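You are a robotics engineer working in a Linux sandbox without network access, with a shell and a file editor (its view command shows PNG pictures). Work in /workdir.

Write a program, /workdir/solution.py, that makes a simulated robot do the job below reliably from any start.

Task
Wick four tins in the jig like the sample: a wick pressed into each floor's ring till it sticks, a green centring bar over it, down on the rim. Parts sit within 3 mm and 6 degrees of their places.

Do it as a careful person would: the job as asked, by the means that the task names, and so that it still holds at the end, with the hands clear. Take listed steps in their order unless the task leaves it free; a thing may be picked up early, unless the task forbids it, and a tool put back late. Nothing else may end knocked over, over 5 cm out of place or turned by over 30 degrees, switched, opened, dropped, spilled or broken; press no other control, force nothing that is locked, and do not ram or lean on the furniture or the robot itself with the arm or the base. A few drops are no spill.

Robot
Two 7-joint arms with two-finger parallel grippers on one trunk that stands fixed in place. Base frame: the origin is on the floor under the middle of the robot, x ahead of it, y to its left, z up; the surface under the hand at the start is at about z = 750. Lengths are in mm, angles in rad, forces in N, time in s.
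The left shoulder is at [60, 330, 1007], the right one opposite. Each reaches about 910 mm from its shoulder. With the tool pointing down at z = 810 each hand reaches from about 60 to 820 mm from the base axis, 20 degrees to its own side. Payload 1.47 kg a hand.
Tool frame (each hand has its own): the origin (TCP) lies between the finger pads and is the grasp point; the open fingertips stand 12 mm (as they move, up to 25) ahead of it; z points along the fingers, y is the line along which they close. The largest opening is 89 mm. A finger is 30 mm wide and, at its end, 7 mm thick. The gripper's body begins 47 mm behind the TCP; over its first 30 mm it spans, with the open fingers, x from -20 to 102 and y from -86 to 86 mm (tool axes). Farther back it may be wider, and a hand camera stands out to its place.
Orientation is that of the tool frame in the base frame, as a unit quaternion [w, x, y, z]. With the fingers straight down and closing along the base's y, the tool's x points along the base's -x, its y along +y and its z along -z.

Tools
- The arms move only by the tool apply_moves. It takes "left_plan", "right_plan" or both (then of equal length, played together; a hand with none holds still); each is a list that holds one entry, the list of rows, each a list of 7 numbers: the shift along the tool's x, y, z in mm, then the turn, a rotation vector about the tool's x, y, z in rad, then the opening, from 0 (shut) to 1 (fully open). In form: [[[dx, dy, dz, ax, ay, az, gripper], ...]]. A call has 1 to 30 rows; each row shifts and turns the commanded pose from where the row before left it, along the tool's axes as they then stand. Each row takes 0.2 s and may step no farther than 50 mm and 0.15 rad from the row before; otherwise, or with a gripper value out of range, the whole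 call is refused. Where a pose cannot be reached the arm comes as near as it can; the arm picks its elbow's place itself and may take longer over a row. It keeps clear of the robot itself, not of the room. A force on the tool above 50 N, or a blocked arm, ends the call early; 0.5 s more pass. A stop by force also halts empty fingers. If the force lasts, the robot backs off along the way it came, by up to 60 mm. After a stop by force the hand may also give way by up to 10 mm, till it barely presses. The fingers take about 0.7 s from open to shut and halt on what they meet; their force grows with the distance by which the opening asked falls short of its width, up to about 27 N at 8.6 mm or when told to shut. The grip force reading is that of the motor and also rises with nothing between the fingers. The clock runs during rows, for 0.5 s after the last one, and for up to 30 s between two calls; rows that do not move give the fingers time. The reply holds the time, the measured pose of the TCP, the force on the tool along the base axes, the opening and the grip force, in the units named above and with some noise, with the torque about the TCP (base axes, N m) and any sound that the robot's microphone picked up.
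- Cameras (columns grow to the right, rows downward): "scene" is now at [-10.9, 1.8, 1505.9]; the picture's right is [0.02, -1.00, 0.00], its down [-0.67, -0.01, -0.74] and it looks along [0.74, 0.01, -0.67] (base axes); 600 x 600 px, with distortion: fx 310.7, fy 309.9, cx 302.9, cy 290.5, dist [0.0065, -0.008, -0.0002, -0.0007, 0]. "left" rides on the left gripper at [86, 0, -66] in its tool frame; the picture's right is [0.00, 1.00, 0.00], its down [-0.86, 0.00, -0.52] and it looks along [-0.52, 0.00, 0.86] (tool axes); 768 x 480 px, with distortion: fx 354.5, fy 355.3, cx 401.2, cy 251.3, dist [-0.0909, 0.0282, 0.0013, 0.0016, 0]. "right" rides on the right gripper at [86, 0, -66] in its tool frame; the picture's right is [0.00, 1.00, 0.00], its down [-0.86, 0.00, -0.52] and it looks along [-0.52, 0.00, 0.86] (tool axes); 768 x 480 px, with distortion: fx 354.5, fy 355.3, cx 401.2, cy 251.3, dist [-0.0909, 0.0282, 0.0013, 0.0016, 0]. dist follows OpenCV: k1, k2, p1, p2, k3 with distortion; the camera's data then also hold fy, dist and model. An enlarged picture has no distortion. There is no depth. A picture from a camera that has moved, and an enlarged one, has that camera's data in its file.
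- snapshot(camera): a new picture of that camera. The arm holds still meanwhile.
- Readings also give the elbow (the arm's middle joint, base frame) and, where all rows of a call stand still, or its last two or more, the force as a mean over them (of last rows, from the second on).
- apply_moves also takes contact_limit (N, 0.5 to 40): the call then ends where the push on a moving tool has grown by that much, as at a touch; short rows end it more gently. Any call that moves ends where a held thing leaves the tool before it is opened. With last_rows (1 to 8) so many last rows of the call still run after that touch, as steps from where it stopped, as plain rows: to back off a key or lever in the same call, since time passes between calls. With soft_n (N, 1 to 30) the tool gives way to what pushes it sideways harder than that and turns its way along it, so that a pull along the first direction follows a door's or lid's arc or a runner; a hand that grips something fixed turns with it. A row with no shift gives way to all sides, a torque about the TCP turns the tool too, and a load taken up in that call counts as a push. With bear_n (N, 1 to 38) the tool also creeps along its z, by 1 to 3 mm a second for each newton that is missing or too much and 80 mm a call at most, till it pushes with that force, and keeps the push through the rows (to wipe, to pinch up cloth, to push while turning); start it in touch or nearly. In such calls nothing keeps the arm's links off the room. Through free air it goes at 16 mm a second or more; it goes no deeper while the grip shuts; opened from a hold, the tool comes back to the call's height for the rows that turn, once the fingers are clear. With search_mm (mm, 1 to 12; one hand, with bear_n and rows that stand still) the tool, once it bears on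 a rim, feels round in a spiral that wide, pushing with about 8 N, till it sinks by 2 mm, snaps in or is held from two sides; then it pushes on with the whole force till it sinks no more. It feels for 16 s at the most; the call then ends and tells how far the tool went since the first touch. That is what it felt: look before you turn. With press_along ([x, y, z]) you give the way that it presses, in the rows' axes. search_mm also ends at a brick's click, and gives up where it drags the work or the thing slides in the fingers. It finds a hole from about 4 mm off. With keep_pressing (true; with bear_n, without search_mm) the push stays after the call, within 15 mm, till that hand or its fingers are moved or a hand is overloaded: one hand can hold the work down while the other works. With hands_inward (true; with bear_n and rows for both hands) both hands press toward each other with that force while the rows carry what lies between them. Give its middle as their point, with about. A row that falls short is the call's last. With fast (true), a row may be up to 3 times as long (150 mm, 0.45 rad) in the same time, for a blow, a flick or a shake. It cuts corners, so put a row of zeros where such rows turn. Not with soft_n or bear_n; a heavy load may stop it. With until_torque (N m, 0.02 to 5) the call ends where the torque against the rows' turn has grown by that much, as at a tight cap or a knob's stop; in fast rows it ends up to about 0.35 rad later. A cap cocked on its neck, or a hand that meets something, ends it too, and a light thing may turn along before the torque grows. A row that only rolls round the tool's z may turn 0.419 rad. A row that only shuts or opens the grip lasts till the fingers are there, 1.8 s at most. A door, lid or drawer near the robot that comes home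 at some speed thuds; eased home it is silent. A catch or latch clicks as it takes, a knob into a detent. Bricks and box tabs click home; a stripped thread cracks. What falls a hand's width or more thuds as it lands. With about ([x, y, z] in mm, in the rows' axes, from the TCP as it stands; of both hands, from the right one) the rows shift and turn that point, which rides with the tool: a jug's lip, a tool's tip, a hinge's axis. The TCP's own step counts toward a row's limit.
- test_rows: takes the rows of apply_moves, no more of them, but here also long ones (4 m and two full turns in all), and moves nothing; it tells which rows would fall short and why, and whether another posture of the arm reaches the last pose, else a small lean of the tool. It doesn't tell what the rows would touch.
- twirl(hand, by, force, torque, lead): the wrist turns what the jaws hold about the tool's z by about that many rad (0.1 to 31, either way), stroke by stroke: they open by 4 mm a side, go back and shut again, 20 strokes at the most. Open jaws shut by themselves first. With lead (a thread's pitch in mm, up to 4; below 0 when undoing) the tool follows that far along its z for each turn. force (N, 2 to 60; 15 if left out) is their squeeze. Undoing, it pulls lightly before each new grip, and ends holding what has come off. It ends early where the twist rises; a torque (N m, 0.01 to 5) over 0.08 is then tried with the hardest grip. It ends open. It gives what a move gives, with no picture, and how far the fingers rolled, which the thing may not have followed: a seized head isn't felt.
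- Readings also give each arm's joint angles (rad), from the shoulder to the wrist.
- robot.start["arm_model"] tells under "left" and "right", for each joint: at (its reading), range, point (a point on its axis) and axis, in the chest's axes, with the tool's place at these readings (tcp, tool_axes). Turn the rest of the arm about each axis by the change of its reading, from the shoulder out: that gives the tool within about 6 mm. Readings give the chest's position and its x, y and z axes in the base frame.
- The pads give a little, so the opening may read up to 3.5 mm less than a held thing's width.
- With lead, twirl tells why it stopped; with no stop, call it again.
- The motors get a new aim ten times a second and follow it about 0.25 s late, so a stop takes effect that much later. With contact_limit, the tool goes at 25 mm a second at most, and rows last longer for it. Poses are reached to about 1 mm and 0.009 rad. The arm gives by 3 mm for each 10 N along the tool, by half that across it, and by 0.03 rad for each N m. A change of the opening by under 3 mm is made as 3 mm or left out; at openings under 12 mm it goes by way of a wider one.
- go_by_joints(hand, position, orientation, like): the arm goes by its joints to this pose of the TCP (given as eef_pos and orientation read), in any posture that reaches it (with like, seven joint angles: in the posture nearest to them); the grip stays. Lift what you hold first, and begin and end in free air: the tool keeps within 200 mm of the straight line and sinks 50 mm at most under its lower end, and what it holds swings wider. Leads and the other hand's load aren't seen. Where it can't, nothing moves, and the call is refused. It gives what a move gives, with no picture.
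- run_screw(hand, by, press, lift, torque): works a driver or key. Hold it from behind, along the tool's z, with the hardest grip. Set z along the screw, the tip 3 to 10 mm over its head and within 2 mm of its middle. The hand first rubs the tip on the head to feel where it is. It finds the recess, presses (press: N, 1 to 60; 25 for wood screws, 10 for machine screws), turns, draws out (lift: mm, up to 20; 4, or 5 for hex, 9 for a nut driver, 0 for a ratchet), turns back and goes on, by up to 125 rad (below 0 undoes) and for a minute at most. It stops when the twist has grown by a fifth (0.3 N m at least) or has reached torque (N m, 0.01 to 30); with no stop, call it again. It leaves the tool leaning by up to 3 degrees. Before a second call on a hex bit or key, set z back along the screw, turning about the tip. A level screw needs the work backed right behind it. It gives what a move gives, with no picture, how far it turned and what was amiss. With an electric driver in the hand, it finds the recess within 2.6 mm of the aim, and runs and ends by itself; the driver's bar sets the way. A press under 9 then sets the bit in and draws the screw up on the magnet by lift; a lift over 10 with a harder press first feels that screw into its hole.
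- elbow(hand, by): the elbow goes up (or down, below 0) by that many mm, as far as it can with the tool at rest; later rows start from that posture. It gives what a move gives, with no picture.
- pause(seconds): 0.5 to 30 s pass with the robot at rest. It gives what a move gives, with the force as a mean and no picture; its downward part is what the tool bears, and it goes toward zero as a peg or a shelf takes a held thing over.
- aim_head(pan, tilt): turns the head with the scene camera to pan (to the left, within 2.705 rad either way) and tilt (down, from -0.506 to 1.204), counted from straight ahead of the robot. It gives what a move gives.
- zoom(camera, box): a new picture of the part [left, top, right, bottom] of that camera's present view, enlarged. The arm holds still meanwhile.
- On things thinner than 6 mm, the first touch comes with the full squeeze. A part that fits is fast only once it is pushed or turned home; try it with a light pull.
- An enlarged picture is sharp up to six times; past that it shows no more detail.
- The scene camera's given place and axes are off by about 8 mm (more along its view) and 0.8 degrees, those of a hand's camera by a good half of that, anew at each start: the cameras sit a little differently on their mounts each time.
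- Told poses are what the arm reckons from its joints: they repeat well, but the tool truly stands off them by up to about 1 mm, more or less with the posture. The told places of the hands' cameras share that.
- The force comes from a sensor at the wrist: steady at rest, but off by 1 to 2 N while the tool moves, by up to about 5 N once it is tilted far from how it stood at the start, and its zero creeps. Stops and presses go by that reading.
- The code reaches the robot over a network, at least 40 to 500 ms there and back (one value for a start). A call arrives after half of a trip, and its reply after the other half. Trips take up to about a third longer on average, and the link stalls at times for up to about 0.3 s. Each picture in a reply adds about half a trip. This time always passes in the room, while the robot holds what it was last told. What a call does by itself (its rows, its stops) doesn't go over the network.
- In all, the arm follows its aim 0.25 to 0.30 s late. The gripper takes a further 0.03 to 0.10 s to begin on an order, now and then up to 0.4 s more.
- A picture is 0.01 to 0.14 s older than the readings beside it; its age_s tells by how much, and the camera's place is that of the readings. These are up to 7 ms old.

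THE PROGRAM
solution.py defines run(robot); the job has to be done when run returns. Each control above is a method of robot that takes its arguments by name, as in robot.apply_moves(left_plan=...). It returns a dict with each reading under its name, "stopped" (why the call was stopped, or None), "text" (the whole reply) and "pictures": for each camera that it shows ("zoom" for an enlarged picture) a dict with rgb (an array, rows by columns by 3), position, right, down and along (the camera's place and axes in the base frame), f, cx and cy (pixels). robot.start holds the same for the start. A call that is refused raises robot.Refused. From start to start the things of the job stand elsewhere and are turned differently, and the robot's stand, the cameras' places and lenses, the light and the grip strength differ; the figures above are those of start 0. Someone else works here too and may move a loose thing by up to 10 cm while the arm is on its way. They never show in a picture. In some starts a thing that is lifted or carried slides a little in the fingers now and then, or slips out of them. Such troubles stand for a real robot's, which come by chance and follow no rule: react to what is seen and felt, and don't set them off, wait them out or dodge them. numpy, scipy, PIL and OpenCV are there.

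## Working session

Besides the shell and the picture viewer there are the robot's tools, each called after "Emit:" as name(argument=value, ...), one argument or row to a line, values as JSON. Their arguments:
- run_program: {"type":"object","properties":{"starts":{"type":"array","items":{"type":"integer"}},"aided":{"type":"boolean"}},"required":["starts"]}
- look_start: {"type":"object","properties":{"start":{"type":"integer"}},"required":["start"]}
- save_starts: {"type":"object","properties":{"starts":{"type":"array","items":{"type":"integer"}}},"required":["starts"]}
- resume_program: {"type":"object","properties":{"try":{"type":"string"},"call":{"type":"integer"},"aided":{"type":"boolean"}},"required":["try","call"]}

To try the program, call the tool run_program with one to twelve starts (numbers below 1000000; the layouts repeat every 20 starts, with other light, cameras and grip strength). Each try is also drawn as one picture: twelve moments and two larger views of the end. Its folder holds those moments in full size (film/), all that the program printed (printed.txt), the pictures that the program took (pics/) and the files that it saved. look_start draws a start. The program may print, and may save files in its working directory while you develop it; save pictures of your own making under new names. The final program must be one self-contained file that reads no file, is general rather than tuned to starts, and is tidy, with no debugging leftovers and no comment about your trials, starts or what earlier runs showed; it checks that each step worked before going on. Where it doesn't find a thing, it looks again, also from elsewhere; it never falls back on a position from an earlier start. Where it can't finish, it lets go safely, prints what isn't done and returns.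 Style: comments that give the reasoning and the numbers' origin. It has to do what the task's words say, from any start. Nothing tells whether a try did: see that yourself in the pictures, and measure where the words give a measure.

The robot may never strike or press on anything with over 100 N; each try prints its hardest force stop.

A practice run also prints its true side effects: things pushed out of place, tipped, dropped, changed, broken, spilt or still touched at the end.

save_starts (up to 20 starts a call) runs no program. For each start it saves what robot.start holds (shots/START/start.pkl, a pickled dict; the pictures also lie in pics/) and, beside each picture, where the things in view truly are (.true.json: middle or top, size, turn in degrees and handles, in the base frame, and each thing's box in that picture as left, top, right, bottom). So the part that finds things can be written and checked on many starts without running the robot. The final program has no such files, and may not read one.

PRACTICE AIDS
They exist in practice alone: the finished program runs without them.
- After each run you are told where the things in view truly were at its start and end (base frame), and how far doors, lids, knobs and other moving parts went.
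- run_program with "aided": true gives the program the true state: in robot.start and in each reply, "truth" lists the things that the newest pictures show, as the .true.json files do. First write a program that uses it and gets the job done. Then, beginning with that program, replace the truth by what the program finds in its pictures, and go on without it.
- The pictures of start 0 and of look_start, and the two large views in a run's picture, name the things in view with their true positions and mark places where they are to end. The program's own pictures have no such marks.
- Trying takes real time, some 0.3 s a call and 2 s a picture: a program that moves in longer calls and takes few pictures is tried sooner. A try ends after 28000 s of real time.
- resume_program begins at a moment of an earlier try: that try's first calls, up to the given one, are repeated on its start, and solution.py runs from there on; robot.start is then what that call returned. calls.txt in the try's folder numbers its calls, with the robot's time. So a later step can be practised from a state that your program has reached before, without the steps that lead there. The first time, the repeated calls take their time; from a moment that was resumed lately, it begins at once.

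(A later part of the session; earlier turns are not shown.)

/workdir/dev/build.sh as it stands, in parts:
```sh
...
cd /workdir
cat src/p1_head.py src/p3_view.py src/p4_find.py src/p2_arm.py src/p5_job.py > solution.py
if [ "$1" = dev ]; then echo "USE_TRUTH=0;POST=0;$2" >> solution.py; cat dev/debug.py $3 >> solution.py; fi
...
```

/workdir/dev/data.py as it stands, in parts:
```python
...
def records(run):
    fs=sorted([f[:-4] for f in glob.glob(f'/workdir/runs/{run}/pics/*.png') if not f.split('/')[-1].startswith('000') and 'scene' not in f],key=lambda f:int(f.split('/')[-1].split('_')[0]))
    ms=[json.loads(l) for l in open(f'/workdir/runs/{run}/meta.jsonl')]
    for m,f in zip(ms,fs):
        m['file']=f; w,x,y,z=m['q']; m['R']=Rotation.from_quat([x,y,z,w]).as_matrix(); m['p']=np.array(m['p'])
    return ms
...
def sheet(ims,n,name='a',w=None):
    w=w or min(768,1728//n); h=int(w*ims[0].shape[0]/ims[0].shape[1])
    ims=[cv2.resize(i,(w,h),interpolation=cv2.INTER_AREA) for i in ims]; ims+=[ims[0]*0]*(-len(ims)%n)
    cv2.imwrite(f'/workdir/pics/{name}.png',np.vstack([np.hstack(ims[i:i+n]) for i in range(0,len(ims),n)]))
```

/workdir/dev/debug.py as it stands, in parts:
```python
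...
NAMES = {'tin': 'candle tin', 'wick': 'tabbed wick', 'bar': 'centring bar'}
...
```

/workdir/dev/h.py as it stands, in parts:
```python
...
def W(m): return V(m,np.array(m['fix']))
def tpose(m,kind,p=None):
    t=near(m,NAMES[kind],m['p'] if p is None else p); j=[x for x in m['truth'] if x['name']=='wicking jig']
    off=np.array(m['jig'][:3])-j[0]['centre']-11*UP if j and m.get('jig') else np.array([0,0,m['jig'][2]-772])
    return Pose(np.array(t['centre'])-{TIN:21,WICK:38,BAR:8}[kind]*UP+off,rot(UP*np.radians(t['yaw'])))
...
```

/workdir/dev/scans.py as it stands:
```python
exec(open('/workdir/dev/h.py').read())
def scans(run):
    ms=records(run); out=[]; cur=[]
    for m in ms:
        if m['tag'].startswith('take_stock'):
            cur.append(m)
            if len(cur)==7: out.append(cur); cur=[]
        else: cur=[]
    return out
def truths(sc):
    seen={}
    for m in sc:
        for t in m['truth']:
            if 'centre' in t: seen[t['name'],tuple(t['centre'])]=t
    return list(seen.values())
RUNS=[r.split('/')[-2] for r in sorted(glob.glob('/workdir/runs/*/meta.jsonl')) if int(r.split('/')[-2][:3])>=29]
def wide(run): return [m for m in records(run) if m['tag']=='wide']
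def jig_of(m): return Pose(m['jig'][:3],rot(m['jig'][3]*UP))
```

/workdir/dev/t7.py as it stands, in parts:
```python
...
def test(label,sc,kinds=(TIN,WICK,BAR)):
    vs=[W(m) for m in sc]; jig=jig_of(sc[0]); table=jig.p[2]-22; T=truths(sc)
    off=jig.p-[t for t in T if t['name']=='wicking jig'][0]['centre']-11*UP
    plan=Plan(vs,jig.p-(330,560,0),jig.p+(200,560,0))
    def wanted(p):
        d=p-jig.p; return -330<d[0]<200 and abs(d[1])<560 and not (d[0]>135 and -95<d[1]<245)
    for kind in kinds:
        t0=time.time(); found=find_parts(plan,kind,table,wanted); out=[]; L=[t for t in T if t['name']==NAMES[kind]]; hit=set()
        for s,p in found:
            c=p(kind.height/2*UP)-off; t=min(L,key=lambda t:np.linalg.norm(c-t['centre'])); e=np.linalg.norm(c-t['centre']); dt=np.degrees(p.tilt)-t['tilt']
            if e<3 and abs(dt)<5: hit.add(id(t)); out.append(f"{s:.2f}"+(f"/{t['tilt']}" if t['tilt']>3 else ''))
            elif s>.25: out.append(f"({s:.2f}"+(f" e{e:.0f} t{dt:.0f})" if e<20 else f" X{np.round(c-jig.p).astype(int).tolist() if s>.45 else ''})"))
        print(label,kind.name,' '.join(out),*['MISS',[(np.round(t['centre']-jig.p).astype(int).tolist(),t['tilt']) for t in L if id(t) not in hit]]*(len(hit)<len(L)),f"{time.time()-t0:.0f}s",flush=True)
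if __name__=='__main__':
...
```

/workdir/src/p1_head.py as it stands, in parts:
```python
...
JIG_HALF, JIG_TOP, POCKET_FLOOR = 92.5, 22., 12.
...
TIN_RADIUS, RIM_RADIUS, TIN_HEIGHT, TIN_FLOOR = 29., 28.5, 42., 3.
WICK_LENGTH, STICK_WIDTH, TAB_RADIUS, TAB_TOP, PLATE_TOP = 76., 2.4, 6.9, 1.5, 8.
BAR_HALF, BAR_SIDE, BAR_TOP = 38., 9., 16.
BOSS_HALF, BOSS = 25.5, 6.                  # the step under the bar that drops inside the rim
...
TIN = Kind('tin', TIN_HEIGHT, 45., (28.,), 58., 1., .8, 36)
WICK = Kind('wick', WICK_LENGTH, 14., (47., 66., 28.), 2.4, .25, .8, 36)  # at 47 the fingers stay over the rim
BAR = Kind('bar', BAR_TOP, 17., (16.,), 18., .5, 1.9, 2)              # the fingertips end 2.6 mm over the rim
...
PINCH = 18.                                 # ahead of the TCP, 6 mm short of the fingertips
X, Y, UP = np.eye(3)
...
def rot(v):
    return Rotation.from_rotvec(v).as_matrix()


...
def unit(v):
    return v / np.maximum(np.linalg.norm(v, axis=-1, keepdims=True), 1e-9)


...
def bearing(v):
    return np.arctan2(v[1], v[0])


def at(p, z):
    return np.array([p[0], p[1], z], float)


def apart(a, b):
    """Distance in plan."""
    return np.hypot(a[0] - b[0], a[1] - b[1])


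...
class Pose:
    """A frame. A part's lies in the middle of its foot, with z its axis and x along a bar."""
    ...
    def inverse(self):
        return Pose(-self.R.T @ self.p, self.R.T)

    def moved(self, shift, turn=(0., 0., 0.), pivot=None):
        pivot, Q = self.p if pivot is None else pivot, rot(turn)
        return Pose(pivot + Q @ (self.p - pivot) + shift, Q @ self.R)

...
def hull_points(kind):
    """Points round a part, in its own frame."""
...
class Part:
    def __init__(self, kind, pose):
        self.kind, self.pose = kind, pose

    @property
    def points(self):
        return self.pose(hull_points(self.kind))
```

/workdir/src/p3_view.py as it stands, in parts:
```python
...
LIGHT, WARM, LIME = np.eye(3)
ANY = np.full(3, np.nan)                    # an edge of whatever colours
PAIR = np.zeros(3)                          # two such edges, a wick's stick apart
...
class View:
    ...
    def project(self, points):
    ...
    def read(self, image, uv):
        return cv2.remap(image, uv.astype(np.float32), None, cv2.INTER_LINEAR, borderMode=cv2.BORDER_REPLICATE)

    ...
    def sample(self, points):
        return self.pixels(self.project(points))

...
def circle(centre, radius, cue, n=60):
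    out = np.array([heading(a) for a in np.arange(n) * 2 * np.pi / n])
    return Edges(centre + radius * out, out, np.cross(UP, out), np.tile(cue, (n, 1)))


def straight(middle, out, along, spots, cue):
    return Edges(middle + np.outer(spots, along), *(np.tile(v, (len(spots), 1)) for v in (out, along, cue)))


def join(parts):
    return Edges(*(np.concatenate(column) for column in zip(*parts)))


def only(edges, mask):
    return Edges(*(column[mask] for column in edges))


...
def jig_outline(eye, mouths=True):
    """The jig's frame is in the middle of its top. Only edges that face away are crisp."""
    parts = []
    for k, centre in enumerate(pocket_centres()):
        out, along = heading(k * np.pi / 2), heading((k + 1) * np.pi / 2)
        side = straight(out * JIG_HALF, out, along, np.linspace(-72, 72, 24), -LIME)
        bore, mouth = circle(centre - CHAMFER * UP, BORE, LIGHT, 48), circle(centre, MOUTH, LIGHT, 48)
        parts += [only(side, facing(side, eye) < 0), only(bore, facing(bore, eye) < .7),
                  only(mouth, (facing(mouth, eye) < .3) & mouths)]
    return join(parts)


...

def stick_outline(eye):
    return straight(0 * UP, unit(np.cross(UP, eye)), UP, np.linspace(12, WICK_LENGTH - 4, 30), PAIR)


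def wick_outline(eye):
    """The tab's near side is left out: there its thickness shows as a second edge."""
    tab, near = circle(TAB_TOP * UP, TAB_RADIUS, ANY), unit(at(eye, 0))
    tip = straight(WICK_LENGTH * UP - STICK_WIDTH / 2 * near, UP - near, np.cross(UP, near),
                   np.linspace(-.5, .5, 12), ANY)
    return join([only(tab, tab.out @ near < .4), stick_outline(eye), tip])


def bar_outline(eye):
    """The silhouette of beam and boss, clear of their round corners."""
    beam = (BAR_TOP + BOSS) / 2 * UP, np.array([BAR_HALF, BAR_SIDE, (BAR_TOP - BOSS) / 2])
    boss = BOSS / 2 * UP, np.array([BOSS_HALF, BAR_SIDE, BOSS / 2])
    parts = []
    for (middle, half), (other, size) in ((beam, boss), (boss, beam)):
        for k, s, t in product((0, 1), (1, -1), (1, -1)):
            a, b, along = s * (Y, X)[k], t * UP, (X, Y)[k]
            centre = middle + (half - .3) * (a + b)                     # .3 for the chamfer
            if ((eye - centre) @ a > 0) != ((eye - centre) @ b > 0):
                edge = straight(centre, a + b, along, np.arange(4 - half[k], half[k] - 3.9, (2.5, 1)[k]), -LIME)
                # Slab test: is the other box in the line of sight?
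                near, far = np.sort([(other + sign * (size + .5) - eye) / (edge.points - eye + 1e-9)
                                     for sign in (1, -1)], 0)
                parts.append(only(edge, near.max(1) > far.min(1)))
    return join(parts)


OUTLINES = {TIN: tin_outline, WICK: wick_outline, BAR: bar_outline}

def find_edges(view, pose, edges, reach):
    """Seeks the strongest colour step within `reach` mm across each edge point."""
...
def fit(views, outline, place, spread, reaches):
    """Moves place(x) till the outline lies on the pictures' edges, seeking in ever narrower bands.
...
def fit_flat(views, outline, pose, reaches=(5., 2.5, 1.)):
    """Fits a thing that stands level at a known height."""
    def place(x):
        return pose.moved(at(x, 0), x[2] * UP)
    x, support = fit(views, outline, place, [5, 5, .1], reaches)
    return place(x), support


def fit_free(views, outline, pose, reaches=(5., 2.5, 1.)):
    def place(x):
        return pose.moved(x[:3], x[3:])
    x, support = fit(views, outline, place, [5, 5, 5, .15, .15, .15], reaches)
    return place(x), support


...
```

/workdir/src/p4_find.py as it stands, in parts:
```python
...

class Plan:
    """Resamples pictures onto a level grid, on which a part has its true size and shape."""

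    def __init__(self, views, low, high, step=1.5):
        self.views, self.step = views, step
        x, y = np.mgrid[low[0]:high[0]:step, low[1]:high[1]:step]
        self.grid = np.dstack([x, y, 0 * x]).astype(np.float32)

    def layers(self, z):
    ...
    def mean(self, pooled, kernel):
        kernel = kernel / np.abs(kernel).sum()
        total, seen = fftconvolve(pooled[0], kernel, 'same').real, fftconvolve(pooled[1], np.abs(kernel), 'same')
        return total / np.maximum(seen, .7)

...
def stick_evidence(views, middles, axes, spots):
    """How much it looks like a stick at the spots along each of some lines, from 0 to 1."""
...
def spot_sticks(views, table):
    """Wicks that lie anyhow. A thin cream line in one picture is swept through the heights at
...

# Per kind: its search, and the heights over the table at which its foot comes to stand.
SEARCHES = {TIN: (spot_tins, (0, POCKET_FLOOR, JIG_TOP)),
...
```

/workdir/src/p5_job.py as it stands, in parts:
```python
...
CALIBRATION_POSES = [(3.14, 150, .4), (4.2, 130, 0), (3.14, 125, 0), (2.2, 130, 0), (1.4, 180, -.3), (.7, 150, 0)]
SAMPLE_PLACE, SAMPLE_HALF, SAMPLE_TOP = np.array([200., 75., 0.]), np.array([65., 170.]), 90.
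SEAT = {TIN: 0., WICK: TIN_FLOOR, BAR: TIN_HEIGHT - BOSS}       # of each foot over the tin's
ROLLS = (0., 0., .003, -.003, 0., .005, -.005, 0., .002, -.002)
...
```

View /workdir/pics/a.png

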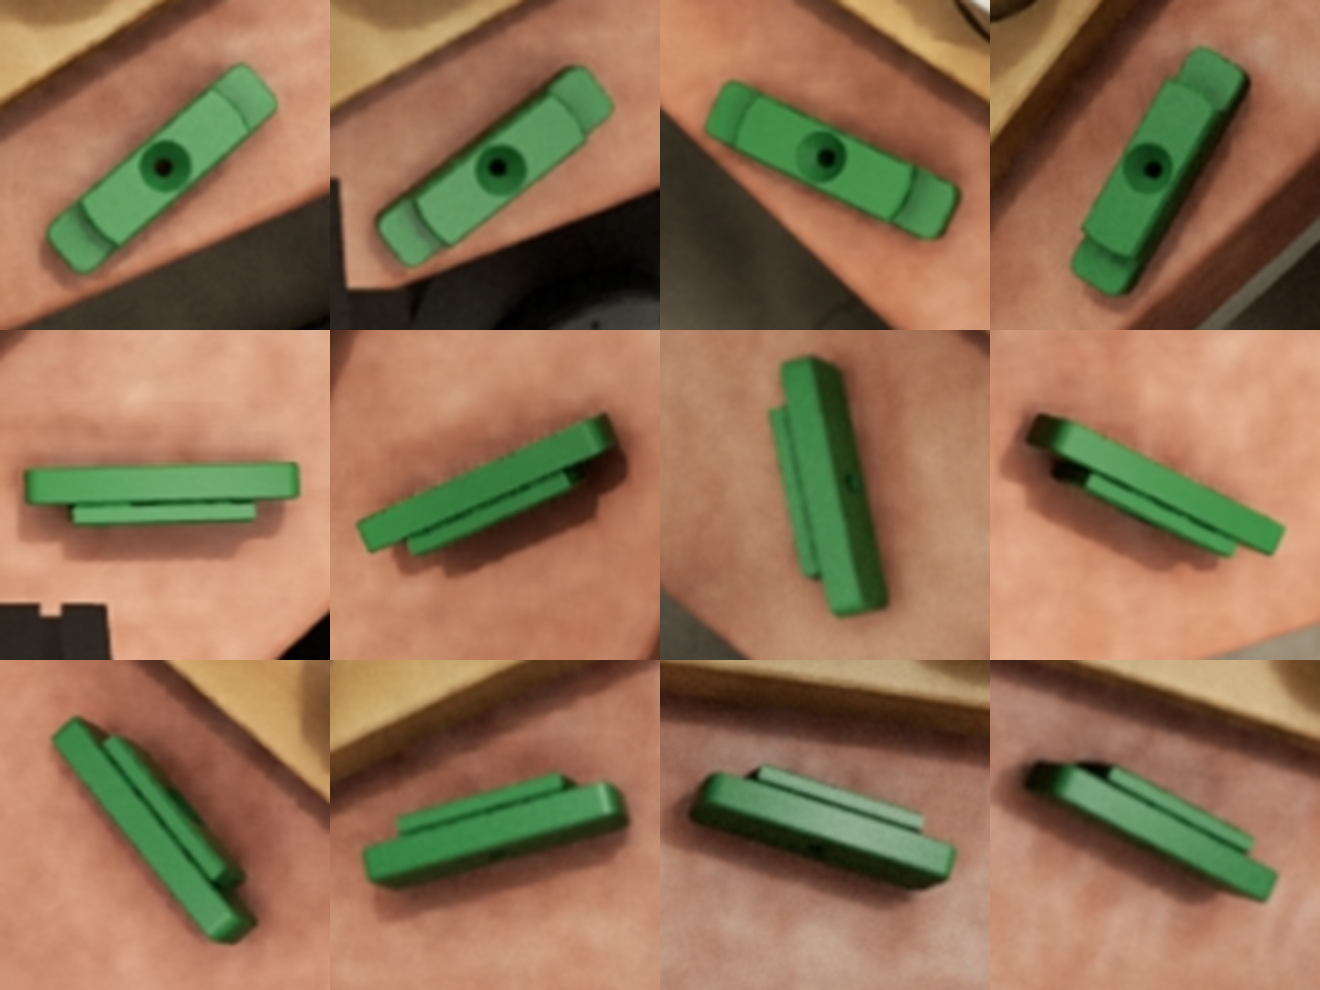

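```bash
cd /workdir; python - <<'EOF'
s=open('src/p3_view.py').read()
s=s.replace('''    parts = []
    for (middle, half), (other, size) in''','''    holes = circle(BAR_TOP * UP, BAR_HOLE, LIGHT, 24), circle(0 * UP, BAR_FUNNEL, LIGHT, 24)
    parts = [hole for hole, way in zip(holes, (UP, -UP)) if unit(eye) @ way > .5]
    for (middle, half), (other, size) in''').replace("(2.5, 1)[k]), -LIME)","(2.5, 1)[k]), WARM - LIME)")
s=s.replace('''def stick_outline(eye):
    return straight(0 * UP, unit(np.cross(UP, eye)), UP, np.linspace(12, WICK_LENGTH - 4, 30), PAIR)
''','''def stick_outline(eye, start=52.):
    """The stick from `start` up, and its tip. Over 52 mm neither a tin nor a bar hides it."""
    near, side = unit(at(eye, 0)), unit(np.cross(UP, eye))
    return join([straight(0 * UP, side, UP, np.linspace(start, WICK_LENGTH - 4, 30), PAIR),
                 straight(WICK_LENGTH * UP - STICK_WIDTH / 2 * near, UP - near, side, np.linspace(-.5, .5, 12), ANY)])
''')
a=s.index("    tab, near = circle(TAB_TOP"); b=s.index("def bar_outline")
s=s[:a]+'''    tab = circle(TAB_TOP * UP, TAB_RADIUS, ANY)
    return join([only(tab, tab.out @ unit(at(eye, 0)) < .4), stick_outline(eye, 12.)])


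'''+s[b:]
open('src/p3_view.py','w').write(s)
s=open('src/p1_head.py').read()
s=s.replace("BAR_HALF, BAR_SIDE, BAR_TOP = 38., 9., 16.","BAR_HALF, BAR_SIDE, BAR_TOP, BAR_HOLE, BAR_FUNNEL = 38., 9., 16., 2.75, 7.5")
s=s.replace('''        return self.pose(hull_points(self.kind))
''','''        return self.pose(hull_points(self.kind))

    @property
    def middle(self):
        return self.pose(self.kind.height / 2 * UP)
''').replace('''    def __init__(self, kind, pose):
        self.kind, self.pose = kind, pose
''','''    def __init__(self, kind, pose, score=1.):
        self.kind, self.pose, self.score = kind, pose, score
''')
open('src/p1_head.py','w').write(s)
s=open('src/p4_find.py').read()
s=s[:s.index("# Per kind: its search")]+'''# Per kind: its search, and the heights over the table at which it stands off the jig and on it.
SEARCHES = {TIN: (spot_tins, [0], [POCKET_FLOOR, JIG_TOP]),
            WICK: (spot_tabs, [0, PLATE_TOP], [POCKET_FLOOR, POCKET_FLOOR + TIN_FLOOR, JIG_TOP]),
            BAR: (spot_bars, [0, PLATE_TOP], [JIG_TOP, 35, POCKET_FLOOR + TIN_HEIGHT - BOSS])}


class Stock:
    """Finds the parts in pictures from above: the four of each kind that fit the pictures best."""

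    def __init__(self, views, jig):
        self.views, self.jig, self.table = views, jig, jig.p[2] - JIG_TOP
        self.plan, self.parts = Plan(views, jig.p[:2] + AREA[0], jig.p[:2] + AREA[1]), []
        for kind in (TIN, WICK, BAR):
            self.parts += self.find(kind)

    def on_jig(self, p, margin=0.):
        return np.abs(self.jig.inverse()(p)[:2]).max() < JIG_HALF + margin

    def plausible(self, part):
        """In the work area, not the sample, and neither in the table nor in mid-air."""
        offset, height = (part.middle - self.jig.p)[:2], part.points[:, 2].min() - self.table
        return (np.all(offset > AREA[0]) and np.all(offset < AREA[1])
                and np.any(np.abs(offset - SAMPLE_PLACE[:2]) > SAMPLE_HALF)
                and -5 < height < (65 if self.on_jig(part.middle, 30) else 20))

    def seeing(self, part):
        return [view for view in self.views if view.sample(part.middle[None, None])[1].all()]

    def best(self, parts, count):
        """The best ones, leaving out those that mostly stand in line with a better one."""
        kept = []
        for part in sorted(filter(self.plausible, parts), key=lambda part: -part.score):
            sights = [unit(part.middle - view.origin) for view in self.seeing(part)]
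            if sights and len(kept) < count and all(
                    np.median(np.linalg.norm(np.cross(sights, other.middle - part.middle), axis=1)) > part.kind.spacing
                    for other in kept):
                kept.append(part)
        return kept

    def fitted(self, guess, fitter, reaches):
        kind, views = guess.kind, self.seeing(guess)
        if not views:
            return Part(kind, guess.pose, 0.)
        potted = kind is WICK and any(apart(tin.pose.p, guess.pose.p) < TIN_RADIUS for tin in self.parts)
        pose, score = fitter(views, stick_outline if potted and fitter is fit_flat else OUTLINES[kind], guess.pose, reaches)
        if kind is WICK:
            evidence = stick_evidence(views, pose.p[None], pose.R[None, :, 2], np.arange(52 if potted else 30, 87., 2))[0]
            score = np.sqrt(score * max(evidence[:-6].mean() - evidence[-4:].mean(), 0))
        if fitter is fit_free:
            score -= .1                         # more unknowns always fit a little better
            if kind is not BAR:
                pose = Pose(pose.p, rot(bearing(pose.R[:, 2]) * UP) @ rot(pose.tilt * Y))
        return Part(kind, pose, score)

    def find(self, kind):
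        search, off, on = SEARCHES[kind]
        guesses = [Part(kind, pose, score) for level in off + on for score, pose in search(self.plan, self.table + level)
                   if self.on_jig(pose.p) == (level in on)]
        guesses = sorted(filter(self.plausible, guesses), key=lambda guess: -guess.score)[:14]
        if kind is WICK:
            guesses += [Part(WICK, tin.pose.moved(TIN_FLOOR * UP)) for tin in self.parts]
        if kind is BAR:
            guesses = [rolled(guess, k * np.pi / 2) for guess in guesses for k in range(4)]
        found = self.best([self.fitted(guess, fit_flat, (5., 2.5, 1.)) for guess in guesses], 6)
        if sum(part.score > SURE and not part.pose.tilt for part in found) < 4:
            found += [self.fitted(guess, fit_free, (8., 5., 2.5, 1.)) for guess in self.slanted(kind, found)]
        return self.best(found, 7)

    def slanted(self, kind, found):
        """Guesses for parts that rest on nothing level."""
        if kind is WICK:
            sticks = [Part(WICK, pose, score) for score, pose in spot_sticks(self.views, self.table)]
            return [guess for way in (1, -1)    # either end may be the foot
                    for guess in self.best([s for s in sticks if way * s.pose.R[:, 2] @ [1, 1, 3] > 0], 8)]
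        return [Part(kind, part.pose.moved(0, pitch * np.cross(UP, part.pose.R[:, 0]), part.middle)) for part in found
                for pitch in ((0, .5, -.5) if kind is BAR else [0])]


def rolled(bar, angle):
    """The bar turned about its length, resting at the same level."""
    turned = Part(BAR, bar.pose.moved(0, angle * bar.pose.R[:, 0], bar.middle))
    return Part(BAR, turned.pose.moved((bar.points[:, 2].min() - turned.points[:, 2].min()) * UP))
'''
s=s.replace("class Plan:","""AREA = np.array([[-330., -560.], [200., 560.]])         # round the jig's middle
SAMPLE_PLACE, SAMPLE_HALF, SAMPLE_TOP = np.array([200., 75., 0.]), np.array([65., 170.]), 90.
SURE, LEAST = .55, .4


class Plan:""",1)
open('src/p4_find.py','w').write(s)
s=open('src/p5_job.py').read()
s=s.replace("SAMPLE_PLACE, SAMPLE_HALF, SAMPLE_TOP = np.array([200., 75., 0.]), np.array([65., 170.]), 90.\n","")
open('src/p5_job.py','w').write(s)
s=open('dev/t7.py').read()
a=s.index("    plan=Plan"); b=s.index("        for s,p in found")
s=s[:a]+'''    st=Stock.__new__(Stock); st.views,st.jig,st.table=vs,jig,table; st.plan=Plan(vs,jig.p[:2]+AREA[0],jig.p[:2]+AREA[1]); st.parts=[]
    for kind in (TIN,WICK,BAR):
        if kind not in kinds and not (kind is TIN and WICK in kinds): continue
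        t0=time.time(); f=st.find(kind); st.parts+=[p for p in f if p.score>LEAST][:4]; found=[(p.score,p.pose) for p in f]; out=[]; L=[t for t in T if t['name']==NAMES[kind]]; hit=set()
        if kind not in kinds: continue
'''+s[b:]
s=s.replace("elif s>.25","elif s>.35").replace(",f\"{time.time()-t0:.0f}s\"","")
open('dev/t7.py','w').write(s)
EOF
cat > dev/t7.sh <<'EOF'
cd /workdir; (python dev/t7.py $1 039_3:w 039_6:w 039_13:w 039_3:0 039_0:0 > /tmp/o1 2>&1 & python dev/t7.py $1 039_6:0 039_13:0 032_10:3 032_2:3 033_4:1 033_9:0 033_9:3 037_19:5 > /tmp/o2 2>&1; wait); cat /tmp/o1 /tmp/o2 | sort -s -k2,2
EOF
time sh dev/t7.sh twb
```

```text
039_3:w bar 0.65/90 0.57 0.55 (0.50 e1 t-90) (0.36 X) (0.36 X) MISS [([-125, -43, -12], 180)]
039_6:w bar 0.63 (0.56 e4 t0) (0.56 e1 t-90) 0.52 MISS [([-128, 1, -11], 90), ([-98, 162, -12], 180)]
039_13:w bar 0.70 0.65/90 0.60/6 0.58/90 (0.39 e20 t0)
039_3:0 bar 0.67 0.66 0.61 0.58 (0.38 X)
039_0:0 bar 0.79 0.72 0.71 (0.70 e1 t6) (0.41 X) (0.38 X) MISS [([-76, -191, -12], 0)]
039_6:0 bar (0.64 e2 t12) 0.61 (0.58 e3 t82) (0.58 e1 t90) (0.40 X) (0.37 X) MISS [([-116, -183, -12], 0), ([-155, 61, -12], 0), ([-128, -299, -12], 0)]
039_13:0 bar 0.66 0.65 0.64 0.63 (0.40 e20 t90) (0.39 X)
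032_10:3 bar 0.88 (0.73 e2 t9) 0.62 0.58 (0.46 X[-3, -435, -12]) (0.35 X) MISS [([-126, -381, -13], 0)]
032_2:3 bar 0.68 0.58 0.56 0.53 (0.48 e19 t90)
033_4:1 bar 0.75 (0.72 e0 t5) (0.57 e3 t90) (0.40 X) (0.40 X) (0.39 e19 t90) MISS [([-74, -269, -12], 0), ([-147, -9, -12], 0), ([-173, -296, -12], 0)]
033_9:0 bar 0.75 (0.70 e2 t90) 0.68 0.61 (0.42 X) (0.37 X) MISS [([-43, -304, -13], 0)]
033_9:3 bar 0.60 0.58 0.57 (0.48 e4 t5) (0.36 e20 t87) MISS [([-41, 54, 35], 0)]
037_19:5 bar 0.72/90 (0.63 e0 t11) 0.61 0.58 MISS [([-147, -37, -12], 0)]
039_3:w tin 0.73 0.65 0.57 0.54
039_6:w tin 0.76 0.73 0.63/21 0.47
039_13:w tin 0.84 0.80 0.74 0.53
039_3:0 tin 0.88 0.88 0.78 0.78
039_0:0 tin 0.99 0.97 0.94 0.89
039_6:0 tin 0.94 0.88 0.79 0.76
039_13:0 tin 0.94 0.79 0.75 0.70
032_10:3 tin 0.88 0.86 0.63 0.62
032_2:3 tin 0.70 0.58 0.53 0.48
033_4:1 tin 0.91 0.90 0.88 0.82/10
033_9:0 tin 0.88 0.83 0.81 0.77
033_9:3 tin 0.66 0.63 0.61 0.57
037_19:5 tin 0.96 0.78 0.68 0.67
039_3:w wick 0.68 0.63/80 0.58/95 0.50/43
039_6:w wick 0.80 (0.74 e4 t-3) 0.63/46 0.51/87 MISS [([-52, -223, -12], 101)]
039_13:w wick 0.73 0.72/95 0.65/95 0.64/42
039_3:0 wick 0.68 (0.64 e6 t2) (0.63 e5 t0) 0.62 MISS [([88, -230, 26], 0), ([80, -267, 26], 0)]
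039_0:0 wick 0.85 0.79 0.76 0.76
039_6:0 wick 0.79 0.79 0.77 0.77
039_13:0 wick 0.85 0.83 0.76 0.68
032_10:3 wick 0.87 0.78 0.73 MISS [([-35, -42, 23], 53)]
032_2:3 wick 0.72 0.63 0.62 0.60/40 (0.36 X)
033_4:1 wick 0.86 0.83 0.81 0.80
033_9:0 wick 0.77 0.75 0.75 0.74
033_9:3 wick 0.88 0.82 0.80 0.79 (0.38 X)
037_19:5 wick 0.79 0.68 0.65 0.58
real	1m24.799s
user	2m30.482s
sys	0m9.856s
```

```bash
cd /workdir; cat > /tmp/a.py <<'EOF'
exec(open('/workdir/dev/scans.py').read())
ims=[]
for r,k,c,roll in (('039_start6',0,(537,-58,758),0),('039_start6',0,(510,302,758),0),('039_start3','w',(421,133,758),2)):
    sc=wide(r) if k=='w' else scans(r)[k]; vs=[W(m) for m in sc]; c=np.array(c,float)
    t=min([t for t in truths(sc) if 'bar' in t['name']],key=lambda t:np.linalg.norm(c-t['centre']))
    b=rolled(Part(BAR,Pose(at(c,sc[0]['jig'][2]-22),rot(np.radians(t['yaw'])*UP))),roll*np.pi/2)
    vs=sorted([v for v in vs if v.sample(c[None,None])[1].all()],key=lambda v:np.linalg.norm(v.origin-c))
    pose,s=fit_flat(vs,bar_outline,b.pose); print(len(vs),s,pose.p-b.pose.p)
    for v in (vs*3)[:4]:
        u=v.project(c); im=cv2.resize(cv2.getRectSubPix(np.ascontiguousarray(v.told['rgb'][:,:,::-1]),(111,111),tuple(u)),(444,444),interpolation=cv2.INTER_CUBIC)
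        e=bar_outline(pose.inverse()(v.origin)); uv,_,w,seen=find_edges(v,pose,e,3.)
        for q in v.project(pose(e.points)): cv2.circle(im,tuple(((q-u+55.5)*4).astype(int)),1,(255,255,255),-1)
        for q,x in zip(uv,w):
            if x>.2: cv2.circle(im,tuple(((q-u+55.5)*4).astype(int)),1,(255,0,255),-1)
        ims.append(im)
sheet(ims,4,w=400)
EOF
python /tmp/a.py
```

```text
3 0.6126482213438735 [1.24 0.11 0.  ]
3 0.5189393939393939 [-0.51  0.71  0.  ]
10 0.4554255331121819 [-0.93  0.41  0.  ]
```

View /workdir/pics/a.png

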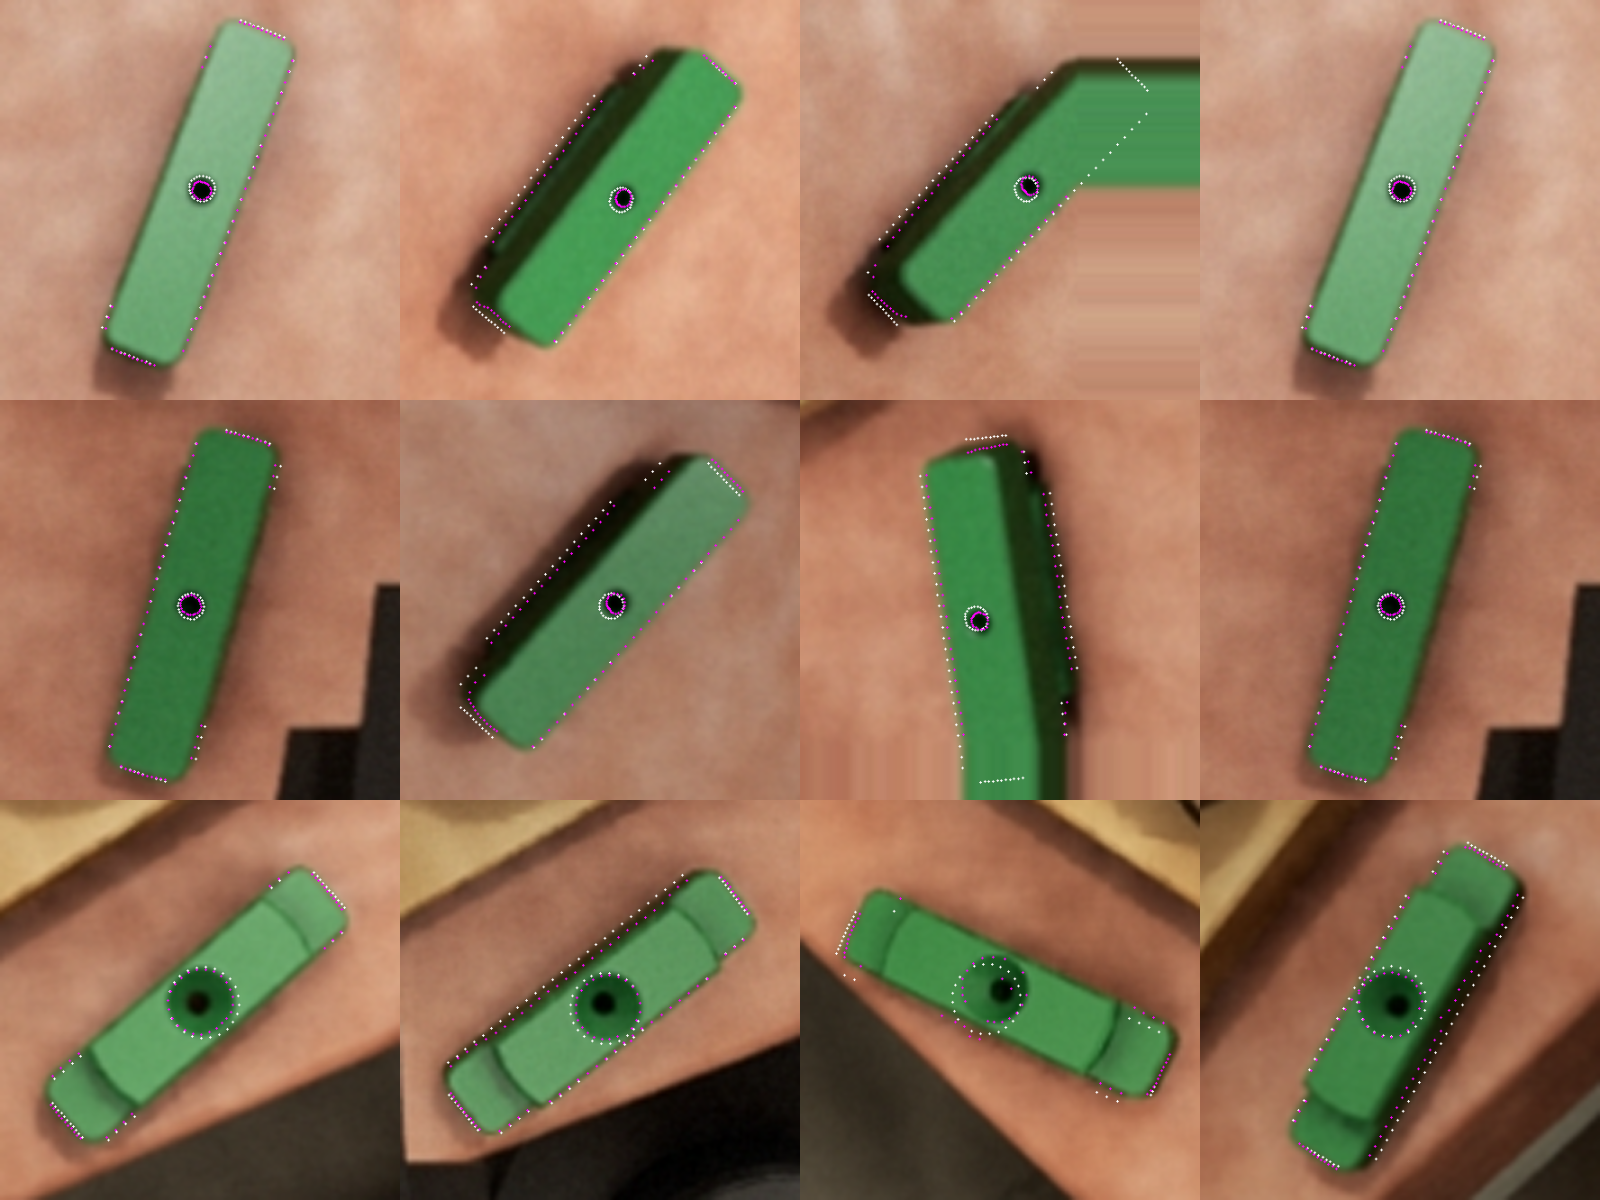

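```bash
cd /workdir; cat > dev/t8.py <<'EOF'
exec(open('/workdir/dev/scans.py').read())
P=dict(inset=.3,cue=WARM-LIME,k=0.,n=24,top=0)
def bar_outline(eye):
    beam = (BAR_TOP + BOSS) / 2 * UP, np.array([BAR_HALF, BAR_SIDE, (BAR_TOP - BOSS) / 2])
    boss = BOSS / 2 * UP, np.array([BOSS_HALF, BAR_SIDE, BOSS / 2])
    b_=P['k']*np.linalg.norm(eye)
    holes = circle(BAR_TOP * UP, BAR_HOLE-b_, LIGHT, P['n']), circle(0 * UP, 7.3-b_, LIGHT, P['n'])
    parts = [hole for hole, way in zip(holes, (UP, -UP)) if unit(eye) @ way > .5]
    for (middle, half), (other, size) in ((beam, boss), (boss, beam)):
        for k, s, t in product((0, 1), (1, -1), (1, -1)):
            a, b, along = s * (Y, X)[k], t * UP, (X, Y)[k]
            centre = middle + (half - .3) * (a + b)
            if ((eye - centre) @ a > 0) != ((eye - centre) @ b > 0):
                low=-(a+b)@P['up']>0 if k==0 else False
                centre=centre-P['inset']*(a+b)*(t<0)
                edge = straight(centre, a + b, along, np.arange(4 - half[k], half[k] - 3.9, (2.5, 1)[k]), P['cue'])
                near, far = np.sort([(other + sign * (size +[.5,-.6,.5]) - eye) / (edge.points - eye + 1e-9) for sign in (1, -1)], 0)
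                keep=near.max(1) > far.min(1)
                if k==0 and abs(centre[2]-BOSS)<2: keep=keep&(np.abs(edge.points[:,0])>BOSS_HALF+2)
                parts.append(only(edge, keep))
    return join(parts)
P['up']=UP
cases=[]
for a in '039_3:w 039_6:w 039_13:w 039_6:0 033_4:1 033_9:0 033_9:3 037_19:5 032_10:3'.split():
    r,k=a.split(':'); r=r.replace('_','_start'); sc=wide(r)[:15] if k=='w' else scans(r)[int(k)]; vs=[W(m) for m in sc]
    for t in truths(sc):
        if 'bar' in t['name'] and t['tilt']%90==0:
            c=np.array(t['centre'],float); z=sc[0]['jig'][2]-22+(c[2]-758-(t['tilt']==90))
            cases.append(([v for v in vs if v.sample(c[None,None])[1].all()],Part(BAR,Pose(at(c,z),rot(np.radians(t['yaw'])*UP))),t['tilt']))
for ch in eval(sys.argv[1]):
    P.update(ch); out=[]
    for vs,b,tilt in cases:
        s=[fit_flat(vs,bar_outline,rolled(b,k*np.pi/2).pose)[1] for k in range(4)]
        true=s[0] if tilt==0 else s[2] if tilt==180 else max(s[1],s[3]); s.remove(true)
        out.append((tilt,true,true-max(s)))
    o=np.array(out); u=o[o[:,0]==0]
    print(ch,'upright',np.percentile(u[:,1],[0,20,50]),'margin',np.percentile(u[:,2],[0,20,50]),'others',o[o[:,0]>0][:,1],o[o[:,0]>0][:,2],flush=True)
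EOF
(python dev/t8.py "[dict(k=0.002),dict(inset=.8),dict(n=48)]" > /tmp/o1 2>&1 & python dev/t8.py "[dict(cue=-LIME,k=.002),dict(inset=.8),dict(n=48)]" > /tmp/o2 2>&1; wait); cat /tmp/o1 /tmp/o2
```

```text
Traceback (most recent call last):
  File "/workdir/dev/t8.py", line 33, in <module>
    s=[fit_flat(vs,bar_outline,rolled(b,k*np.pi/2).pose)[1] for k in range(4)]
       ~~~~~~~~^^^^^^^^^^^^^^^^^^^^^^^^^^^^^^^^^^^^^^^^^
  File "<string>", line 227, in fit_flat
  File "<string>", line 205, in fit
  File "<string>", line 205, in <genexpr>
ValueError: need at least one array to concatenate
Traceback (most recent call last):
  File "/workdir/dev/t8.py", line 33, in <module>
    s=[fit_flat(vs,bar_outline,rolled(b,k*np.pi/2).pose)[1] for k in range(4)]
       ~~~~~~~~^^^^^^^^^^^^^^^^^^^^^^^^^^^^^^^^^^^^^^^^^
  File "<string>", line 227, in fit_flat
  File "<string>", line 205, in fit
  File "<string>", line 205, in <genexpr>
ValueError: need at least one array to concatenate
```

```bash
cd /workdir; sed -i "s/^for ch in eval/print([(c[1].pose.p,len(c[0])) for c in cases if len(c[0])<2]); cases=[c for c in cases if c[0]]\nfor ch in eval/" dev/t8.py
(python dev/t8.py "[dict(k=0.002),dict(inset=.8),dict(n=48)]" > /tmp/o1 2>&1 & python dev/t8.py "[dict(cue=-LIME,k=.002),dict(inset=.8),dict(n=48)]" > /tmp/o2 2>&1; wait); cat /tmp/o1; tail -3 /tmp/o2
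```

```text
[(array([318. , 232. , 748.1]), 0), (array([ 660.  , -196.  ,  748.98]), 1), (array([ 686.  , -259.  ,  748.78]), 1)]
{'k': 0.002} upright [0.5  0.63 0.71] margin [-0.03  0.12  0.22] others [0.74 0.59 0.47 0.59 0.51 0.81 0.78] [ 0.28 -0.06  0.08  0.05  0.15  0.24  0.26]
{'inset': 0.8} upright [0.47 0.68 0.76] margin [0.06 0.19 0.26] others [0.82 0.55 0.44 0.53 0.59 0.76 0.93] [ 0.32 -0.07  0.01  0.03  0.18  0.26  0.41]
{'n': 48} upright [0.45 0.68 0.79] margin [0.07 0.21 0.29] others [0.77 0.59 0.44 0.56 0.59 0.76 0.93] [ 0.32 -0.03  0.1   0.07  0.23  0.26  0.43]
{'cue': array([-0., -0., -1.]), 'k': 0.002} upright [0.53 0.69 0.79] margin [0.07 0.18 0.27] others [0.83 0.74 0.45 0.65 0.62 0.8  0.83] [0.37 0.09 0.07 0.15 0.24 0.31 0.33]
{'inset': 0.8} upright [0.42 0.71 0.82] margin [-0.    0.24  0.3 ] others [0.86 0.66 0.56 0.6  0.73 0.77 0.94] [0.35 0.1  0.15 0.14 0.31 0.32 0.42]
{'n': 48} upright [0.43 0.69 0.83] margin [-0.02  0.23  0.34] others [0.82 0.67 0.56 0.61 0.73 0.77 0.94] [0.36 0.12 0.22 0.16 0.31 0.37 0.44]
```

```bash
cd /workdir; python - <<'EOF'
s=open('src/p3_view.py').read()
a=s.index("def bar_outline"); b=s.index("OUTLINES =")
s=s[:a]+'''def bar_outline(eye):
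    """The silhouette, clear of its round corners, and the hole or the funnel that is in sight."""
    blur = .002 * np.linalg.norm(eye)           # what is dark shows smaller by most of a pixel
    holes = circle(BAR_TOP * UP, BAR_HOLE - blur, LIGHT, 48), circle(0 * UP, BAR_FUNNEL - blur, LIGHT, 48)
    parts = [hole for hole, way in zip(holes, (UP, -UP)) if unit(eye) @ way > .5]
    half = np.array([BAR_HALF, BAR_SIDE, (BAR_TOP - BOSS) / 2])
    for k, s, t in product((0, 1), (1, -1), (1, -1)):
        a, b, along = s * (Y, X)[k], t * UP, (X, Y)[k]
        centre = (BAR_TOP + BOSS) / 2 * UP + (half - .3 - blur * (t < 0)) * (a + b)     # .3: chamfer
        if ((eye - centre) @ a > 0) != ((eye - centre) @ b > 0):
            edge = straight(centre, a + b, along, np.arange(4 - half[k], half[k] - 3.9, (2.5, 1)[k]), -LIME)
            past_boss = np.abs(edge.points[:, 0]) - BOSS_HALF
            edge.points[(past_boss < 0) & (t < 0), 2] -= BOSS
            parts.append(only(edge, np.abs(past_boss) > 2))
    return join(parts)


'''+s[b:]
open('src/p3_view.py','w').write(s)
s=open('src/p1_head.py').read()
s=s.replace("2.75, 7.5","2.75, 7.3")
open('src/p1_head.py','w').write(s)
s=open('src/p4_find.py').read()
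s=s.replace('''        if fitter is fit_free:
            score -= .1                         # more unknowns always fit a little better
            if kind is not BAR:
                pose = Pose(pose.p, rot(bearing(pose.R[:, 2]) * UP) @ rot(pose.tilt * Y))
''','''        score -= .08 * (pose.tilt > 0) + .05 * (fitter is fit_free)     # upright is likeliest
        if kind is not BAR:                     # round parts get their y level, to be pinched along it
            pose = Pose(pose.p, rot(bearing(pose.R[:, 2]) * UP) @ rot(pose.tilt * Y))
''').replace("pose.tilt > 0)","pose.tilt > .01)").replace("and not part.pose.tilt for","and part.pose.tilt < .01 for")
open('src/p4_find.py','w').write(s)
EOF
sh dev/t7.sh b; cat > /tmp/a.py <<'EOF'
exec(open('/workdir/dev/scans.py').read())
for run in ('034_start19','036_start19','034_start9','033_start10','039_start3','039_start13'):
    out=[]
    for m in records(run):
        if m['tag'].startswith('measure bar') and m['side']=='left':
            p=tpose(m,BAR); q,s=fit_flat([W(m)],bar_outline,p,(4.,2.,1.)); out.append(f"{m['tag'][12]}{s:.2f}{(q.p-p.p)[:2].round(1)}")
        if m['tag'].startswith('check_hold') and 16<m['opening']<20:
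            h=np.array(m['hold']); hold=Pose(h[:3],rot(h[3:])); T=Pose(m['p'],m['R'])
            x,s=fit([W(m)],bar_outline,lambda x:T*hold.moved(x[:3],x[3]*Y,PINCH*UP),[1,1.5,.03,.0004],(4.,2.,1.)); out.append(f"H{s:.2f}{x[:2].round(1)}")
    print(run,' '.join(out[:12]))
EOF
python /tmp/a.py
```

```text
039_3:w bar 0.75/90 0.68 0.67 0.57/180
039_6:w bar 0.77 0.67 0.60/180 (0.54 e4 t6) MISS [([-128, 1, -11], 90)]
039_13:w bar 0.75/90 0.74 0.73/90 0.71/6
039_3:0 bar 0.88 0.76 0.75 0.67
039_0:0 bar 0.99 0.98 0.94 0.93
039_6:0 bar 0.90 0.85 0.83 0.67
039_13:0 bar 0.82 0.74 0.72 0.65
032_10:3 bar 1.00 0.97 0.62 0.54
032_2:3 bar 0.81 0.61 0.56 0.47
033_4:1 bar 0.92 0.91 0.90 (0.52 e3 t90) (0.37 X) MISS [([-147, -9, -12], 0)]
033_9:0 bar 1.00 0.95 (0.89 e9 t0) 0.87 (0.36 X) MISS [([91, -345, -13], 0)]
033_9:3 bar 0.65 0.63 0.59 0.53
037_19:5 bar 0.97 0.76 0.74 0.71/90
034_start19 
036_start19 
034_start9 
033_start10 w0.80[ 0.1 -0.1] b0.75[0.2 0.3] H0.94[0.5 0.7] i0.81[-0.1  0.1] w0.94[-0.6 -0.3] b0.79[-0.6  0. ] H0.78[0.2 0.3] i0.77[-0.2 -0.3] w0.87[-0.5  0.5] b0.88[-0.1  1. ] H0.63[0.6 0.6] i0.73[-0.4  0.1]
039_start3 w0.53[0.4 0.4] w0.78[-0.1 -0.5] b0.87[ 0.  -0.3] w0.73[1.3 1.1] b0.70[0.6 0.5] w0.75[-0.8 -0.1] b0.98[0.9 0.3]
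039_start13 w0.97[-0.8 -0.2] b0.64[-0.4 -0.3] w0.86[-1.3 -0.6] b0.76[-1.9 -0.5] w0.97[-1.3  0.4] b0.88[-2.2  0.4] w0.81[-0.7 -0.5] b0.85[-0.4 -1.2]
```

```bash
cd /workdir; cat > /tmp/a.py <<'EOF'
exec(open('/workdir/dev/scans.py').read())
for sc,c in ((scans('032_start10')[3],(628,128,794)),(scans('032_start10')[2],(635,131,799)),(wide('039_start3'),(582,140,798))):
    vs=[W(m) for m in sc]; jig=jig_of(sc[0]); c=np.array(c)
    st=Stock.__new__(Stock); st.views,st.jig,st.table=vs,jig,jig.p[2]-22; st.plan=Plan(vs,jig.p[:2]+AREA[0],jig.p[:2]+AREA[1]); st.parts=[]; st.parts=st.find(TIN)[:4]
    sticks=[Part(WICK,p,s) for s,p in spot_sticks(vs,st.table)]
    print('near',[(round(p.score,2),(p.middle-c).round().tolist(),round(np.degrees(p.pose.tilt))) for p in sorted(sticks,key=lambda p:-p.score) if np.linalg.norm(p.middle-c)<25][:4])
    for g in st.slanted(WICK,[]):
        if np.linalg.norm(g.middle-c)<25:
            f=st.fitted(g,fit_free,(8.,5.,2.5,1.)); print(' ',round(g.score,2),g.middle-c,round(np.degrees(g.pose.tilt)),'->',round(f.score,2),f.middle-c,round(np.degrees(f.pose.tilt)),fit_free(st.seeing(f),wick_outline,f.pose,(1.,))[1])
EOF
python /tmp/a.py
```

```text
near [(np.float64(0.41), [2.0, 4.0, -2.0], 47), (np.float64(0.39), [0.0, 8.0, 12.0], 126), (np.float64(0.38), [14.0, 9.0, -5.0], 25), (np.float64(0.35), [13.0, 9.0, -5.0], 26)]
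  0.41 [ 1.65  4.15 -1.75] 47 -> 0.31 [0.35 2.   0.91] 48 0.4665355672380024
  0.39 [ 0.23  7.92 12.49] 126 -> 0.2 [-4.3   5.37 14.72] 127 0.3341901732031695
  0.29 [13.53  6.84 -9.77] 154 -> 0.11 [ 14.01   6.91 -10.75] 154 0.36223277973809415
near [(np.float64(0.79), [2.0, -0.0, 0.0], 39), (np.float64(0.76), [1.0, -1.0, 1.0], 40), (np.float64(0.76), [2.0, -1.0, -1.0], 38), (np.float64(0.76), [1.0, -1.0, -0.0], 40)]
  0.79 [ 2.22 -0.4   0.15] 39 -> 0.75 [ 0.02 -1.54 -1.36] 40 0.9204317547721408
  0.72 [ 3.69 -0.56  2.67] 140 -> 0.28 [ 1.03 -1.61 -1.32] 147 0.3550822031791798
near [(np.float64(0.69), [-3.0, 1.0, 1.0], 44), (np.float64(0.63), [-2.0, 2.0, 1.0], 43), (np.float64(0.63), [-3.0, 2.0, 0.0], 42), (np.float64(0.62), [-1.0, 1.0, -0.0], 46)]
  0.69 [-3.13  1.25  1.16] 44 -> 0.47 [-0.81  1.88 -2.33] 43 0.6068822843099639
  0.6 [-3.83  1.26  1.88] 136 -> 0.31 [-4.33  2.05  1.73] 138 0.3432355964407865
```

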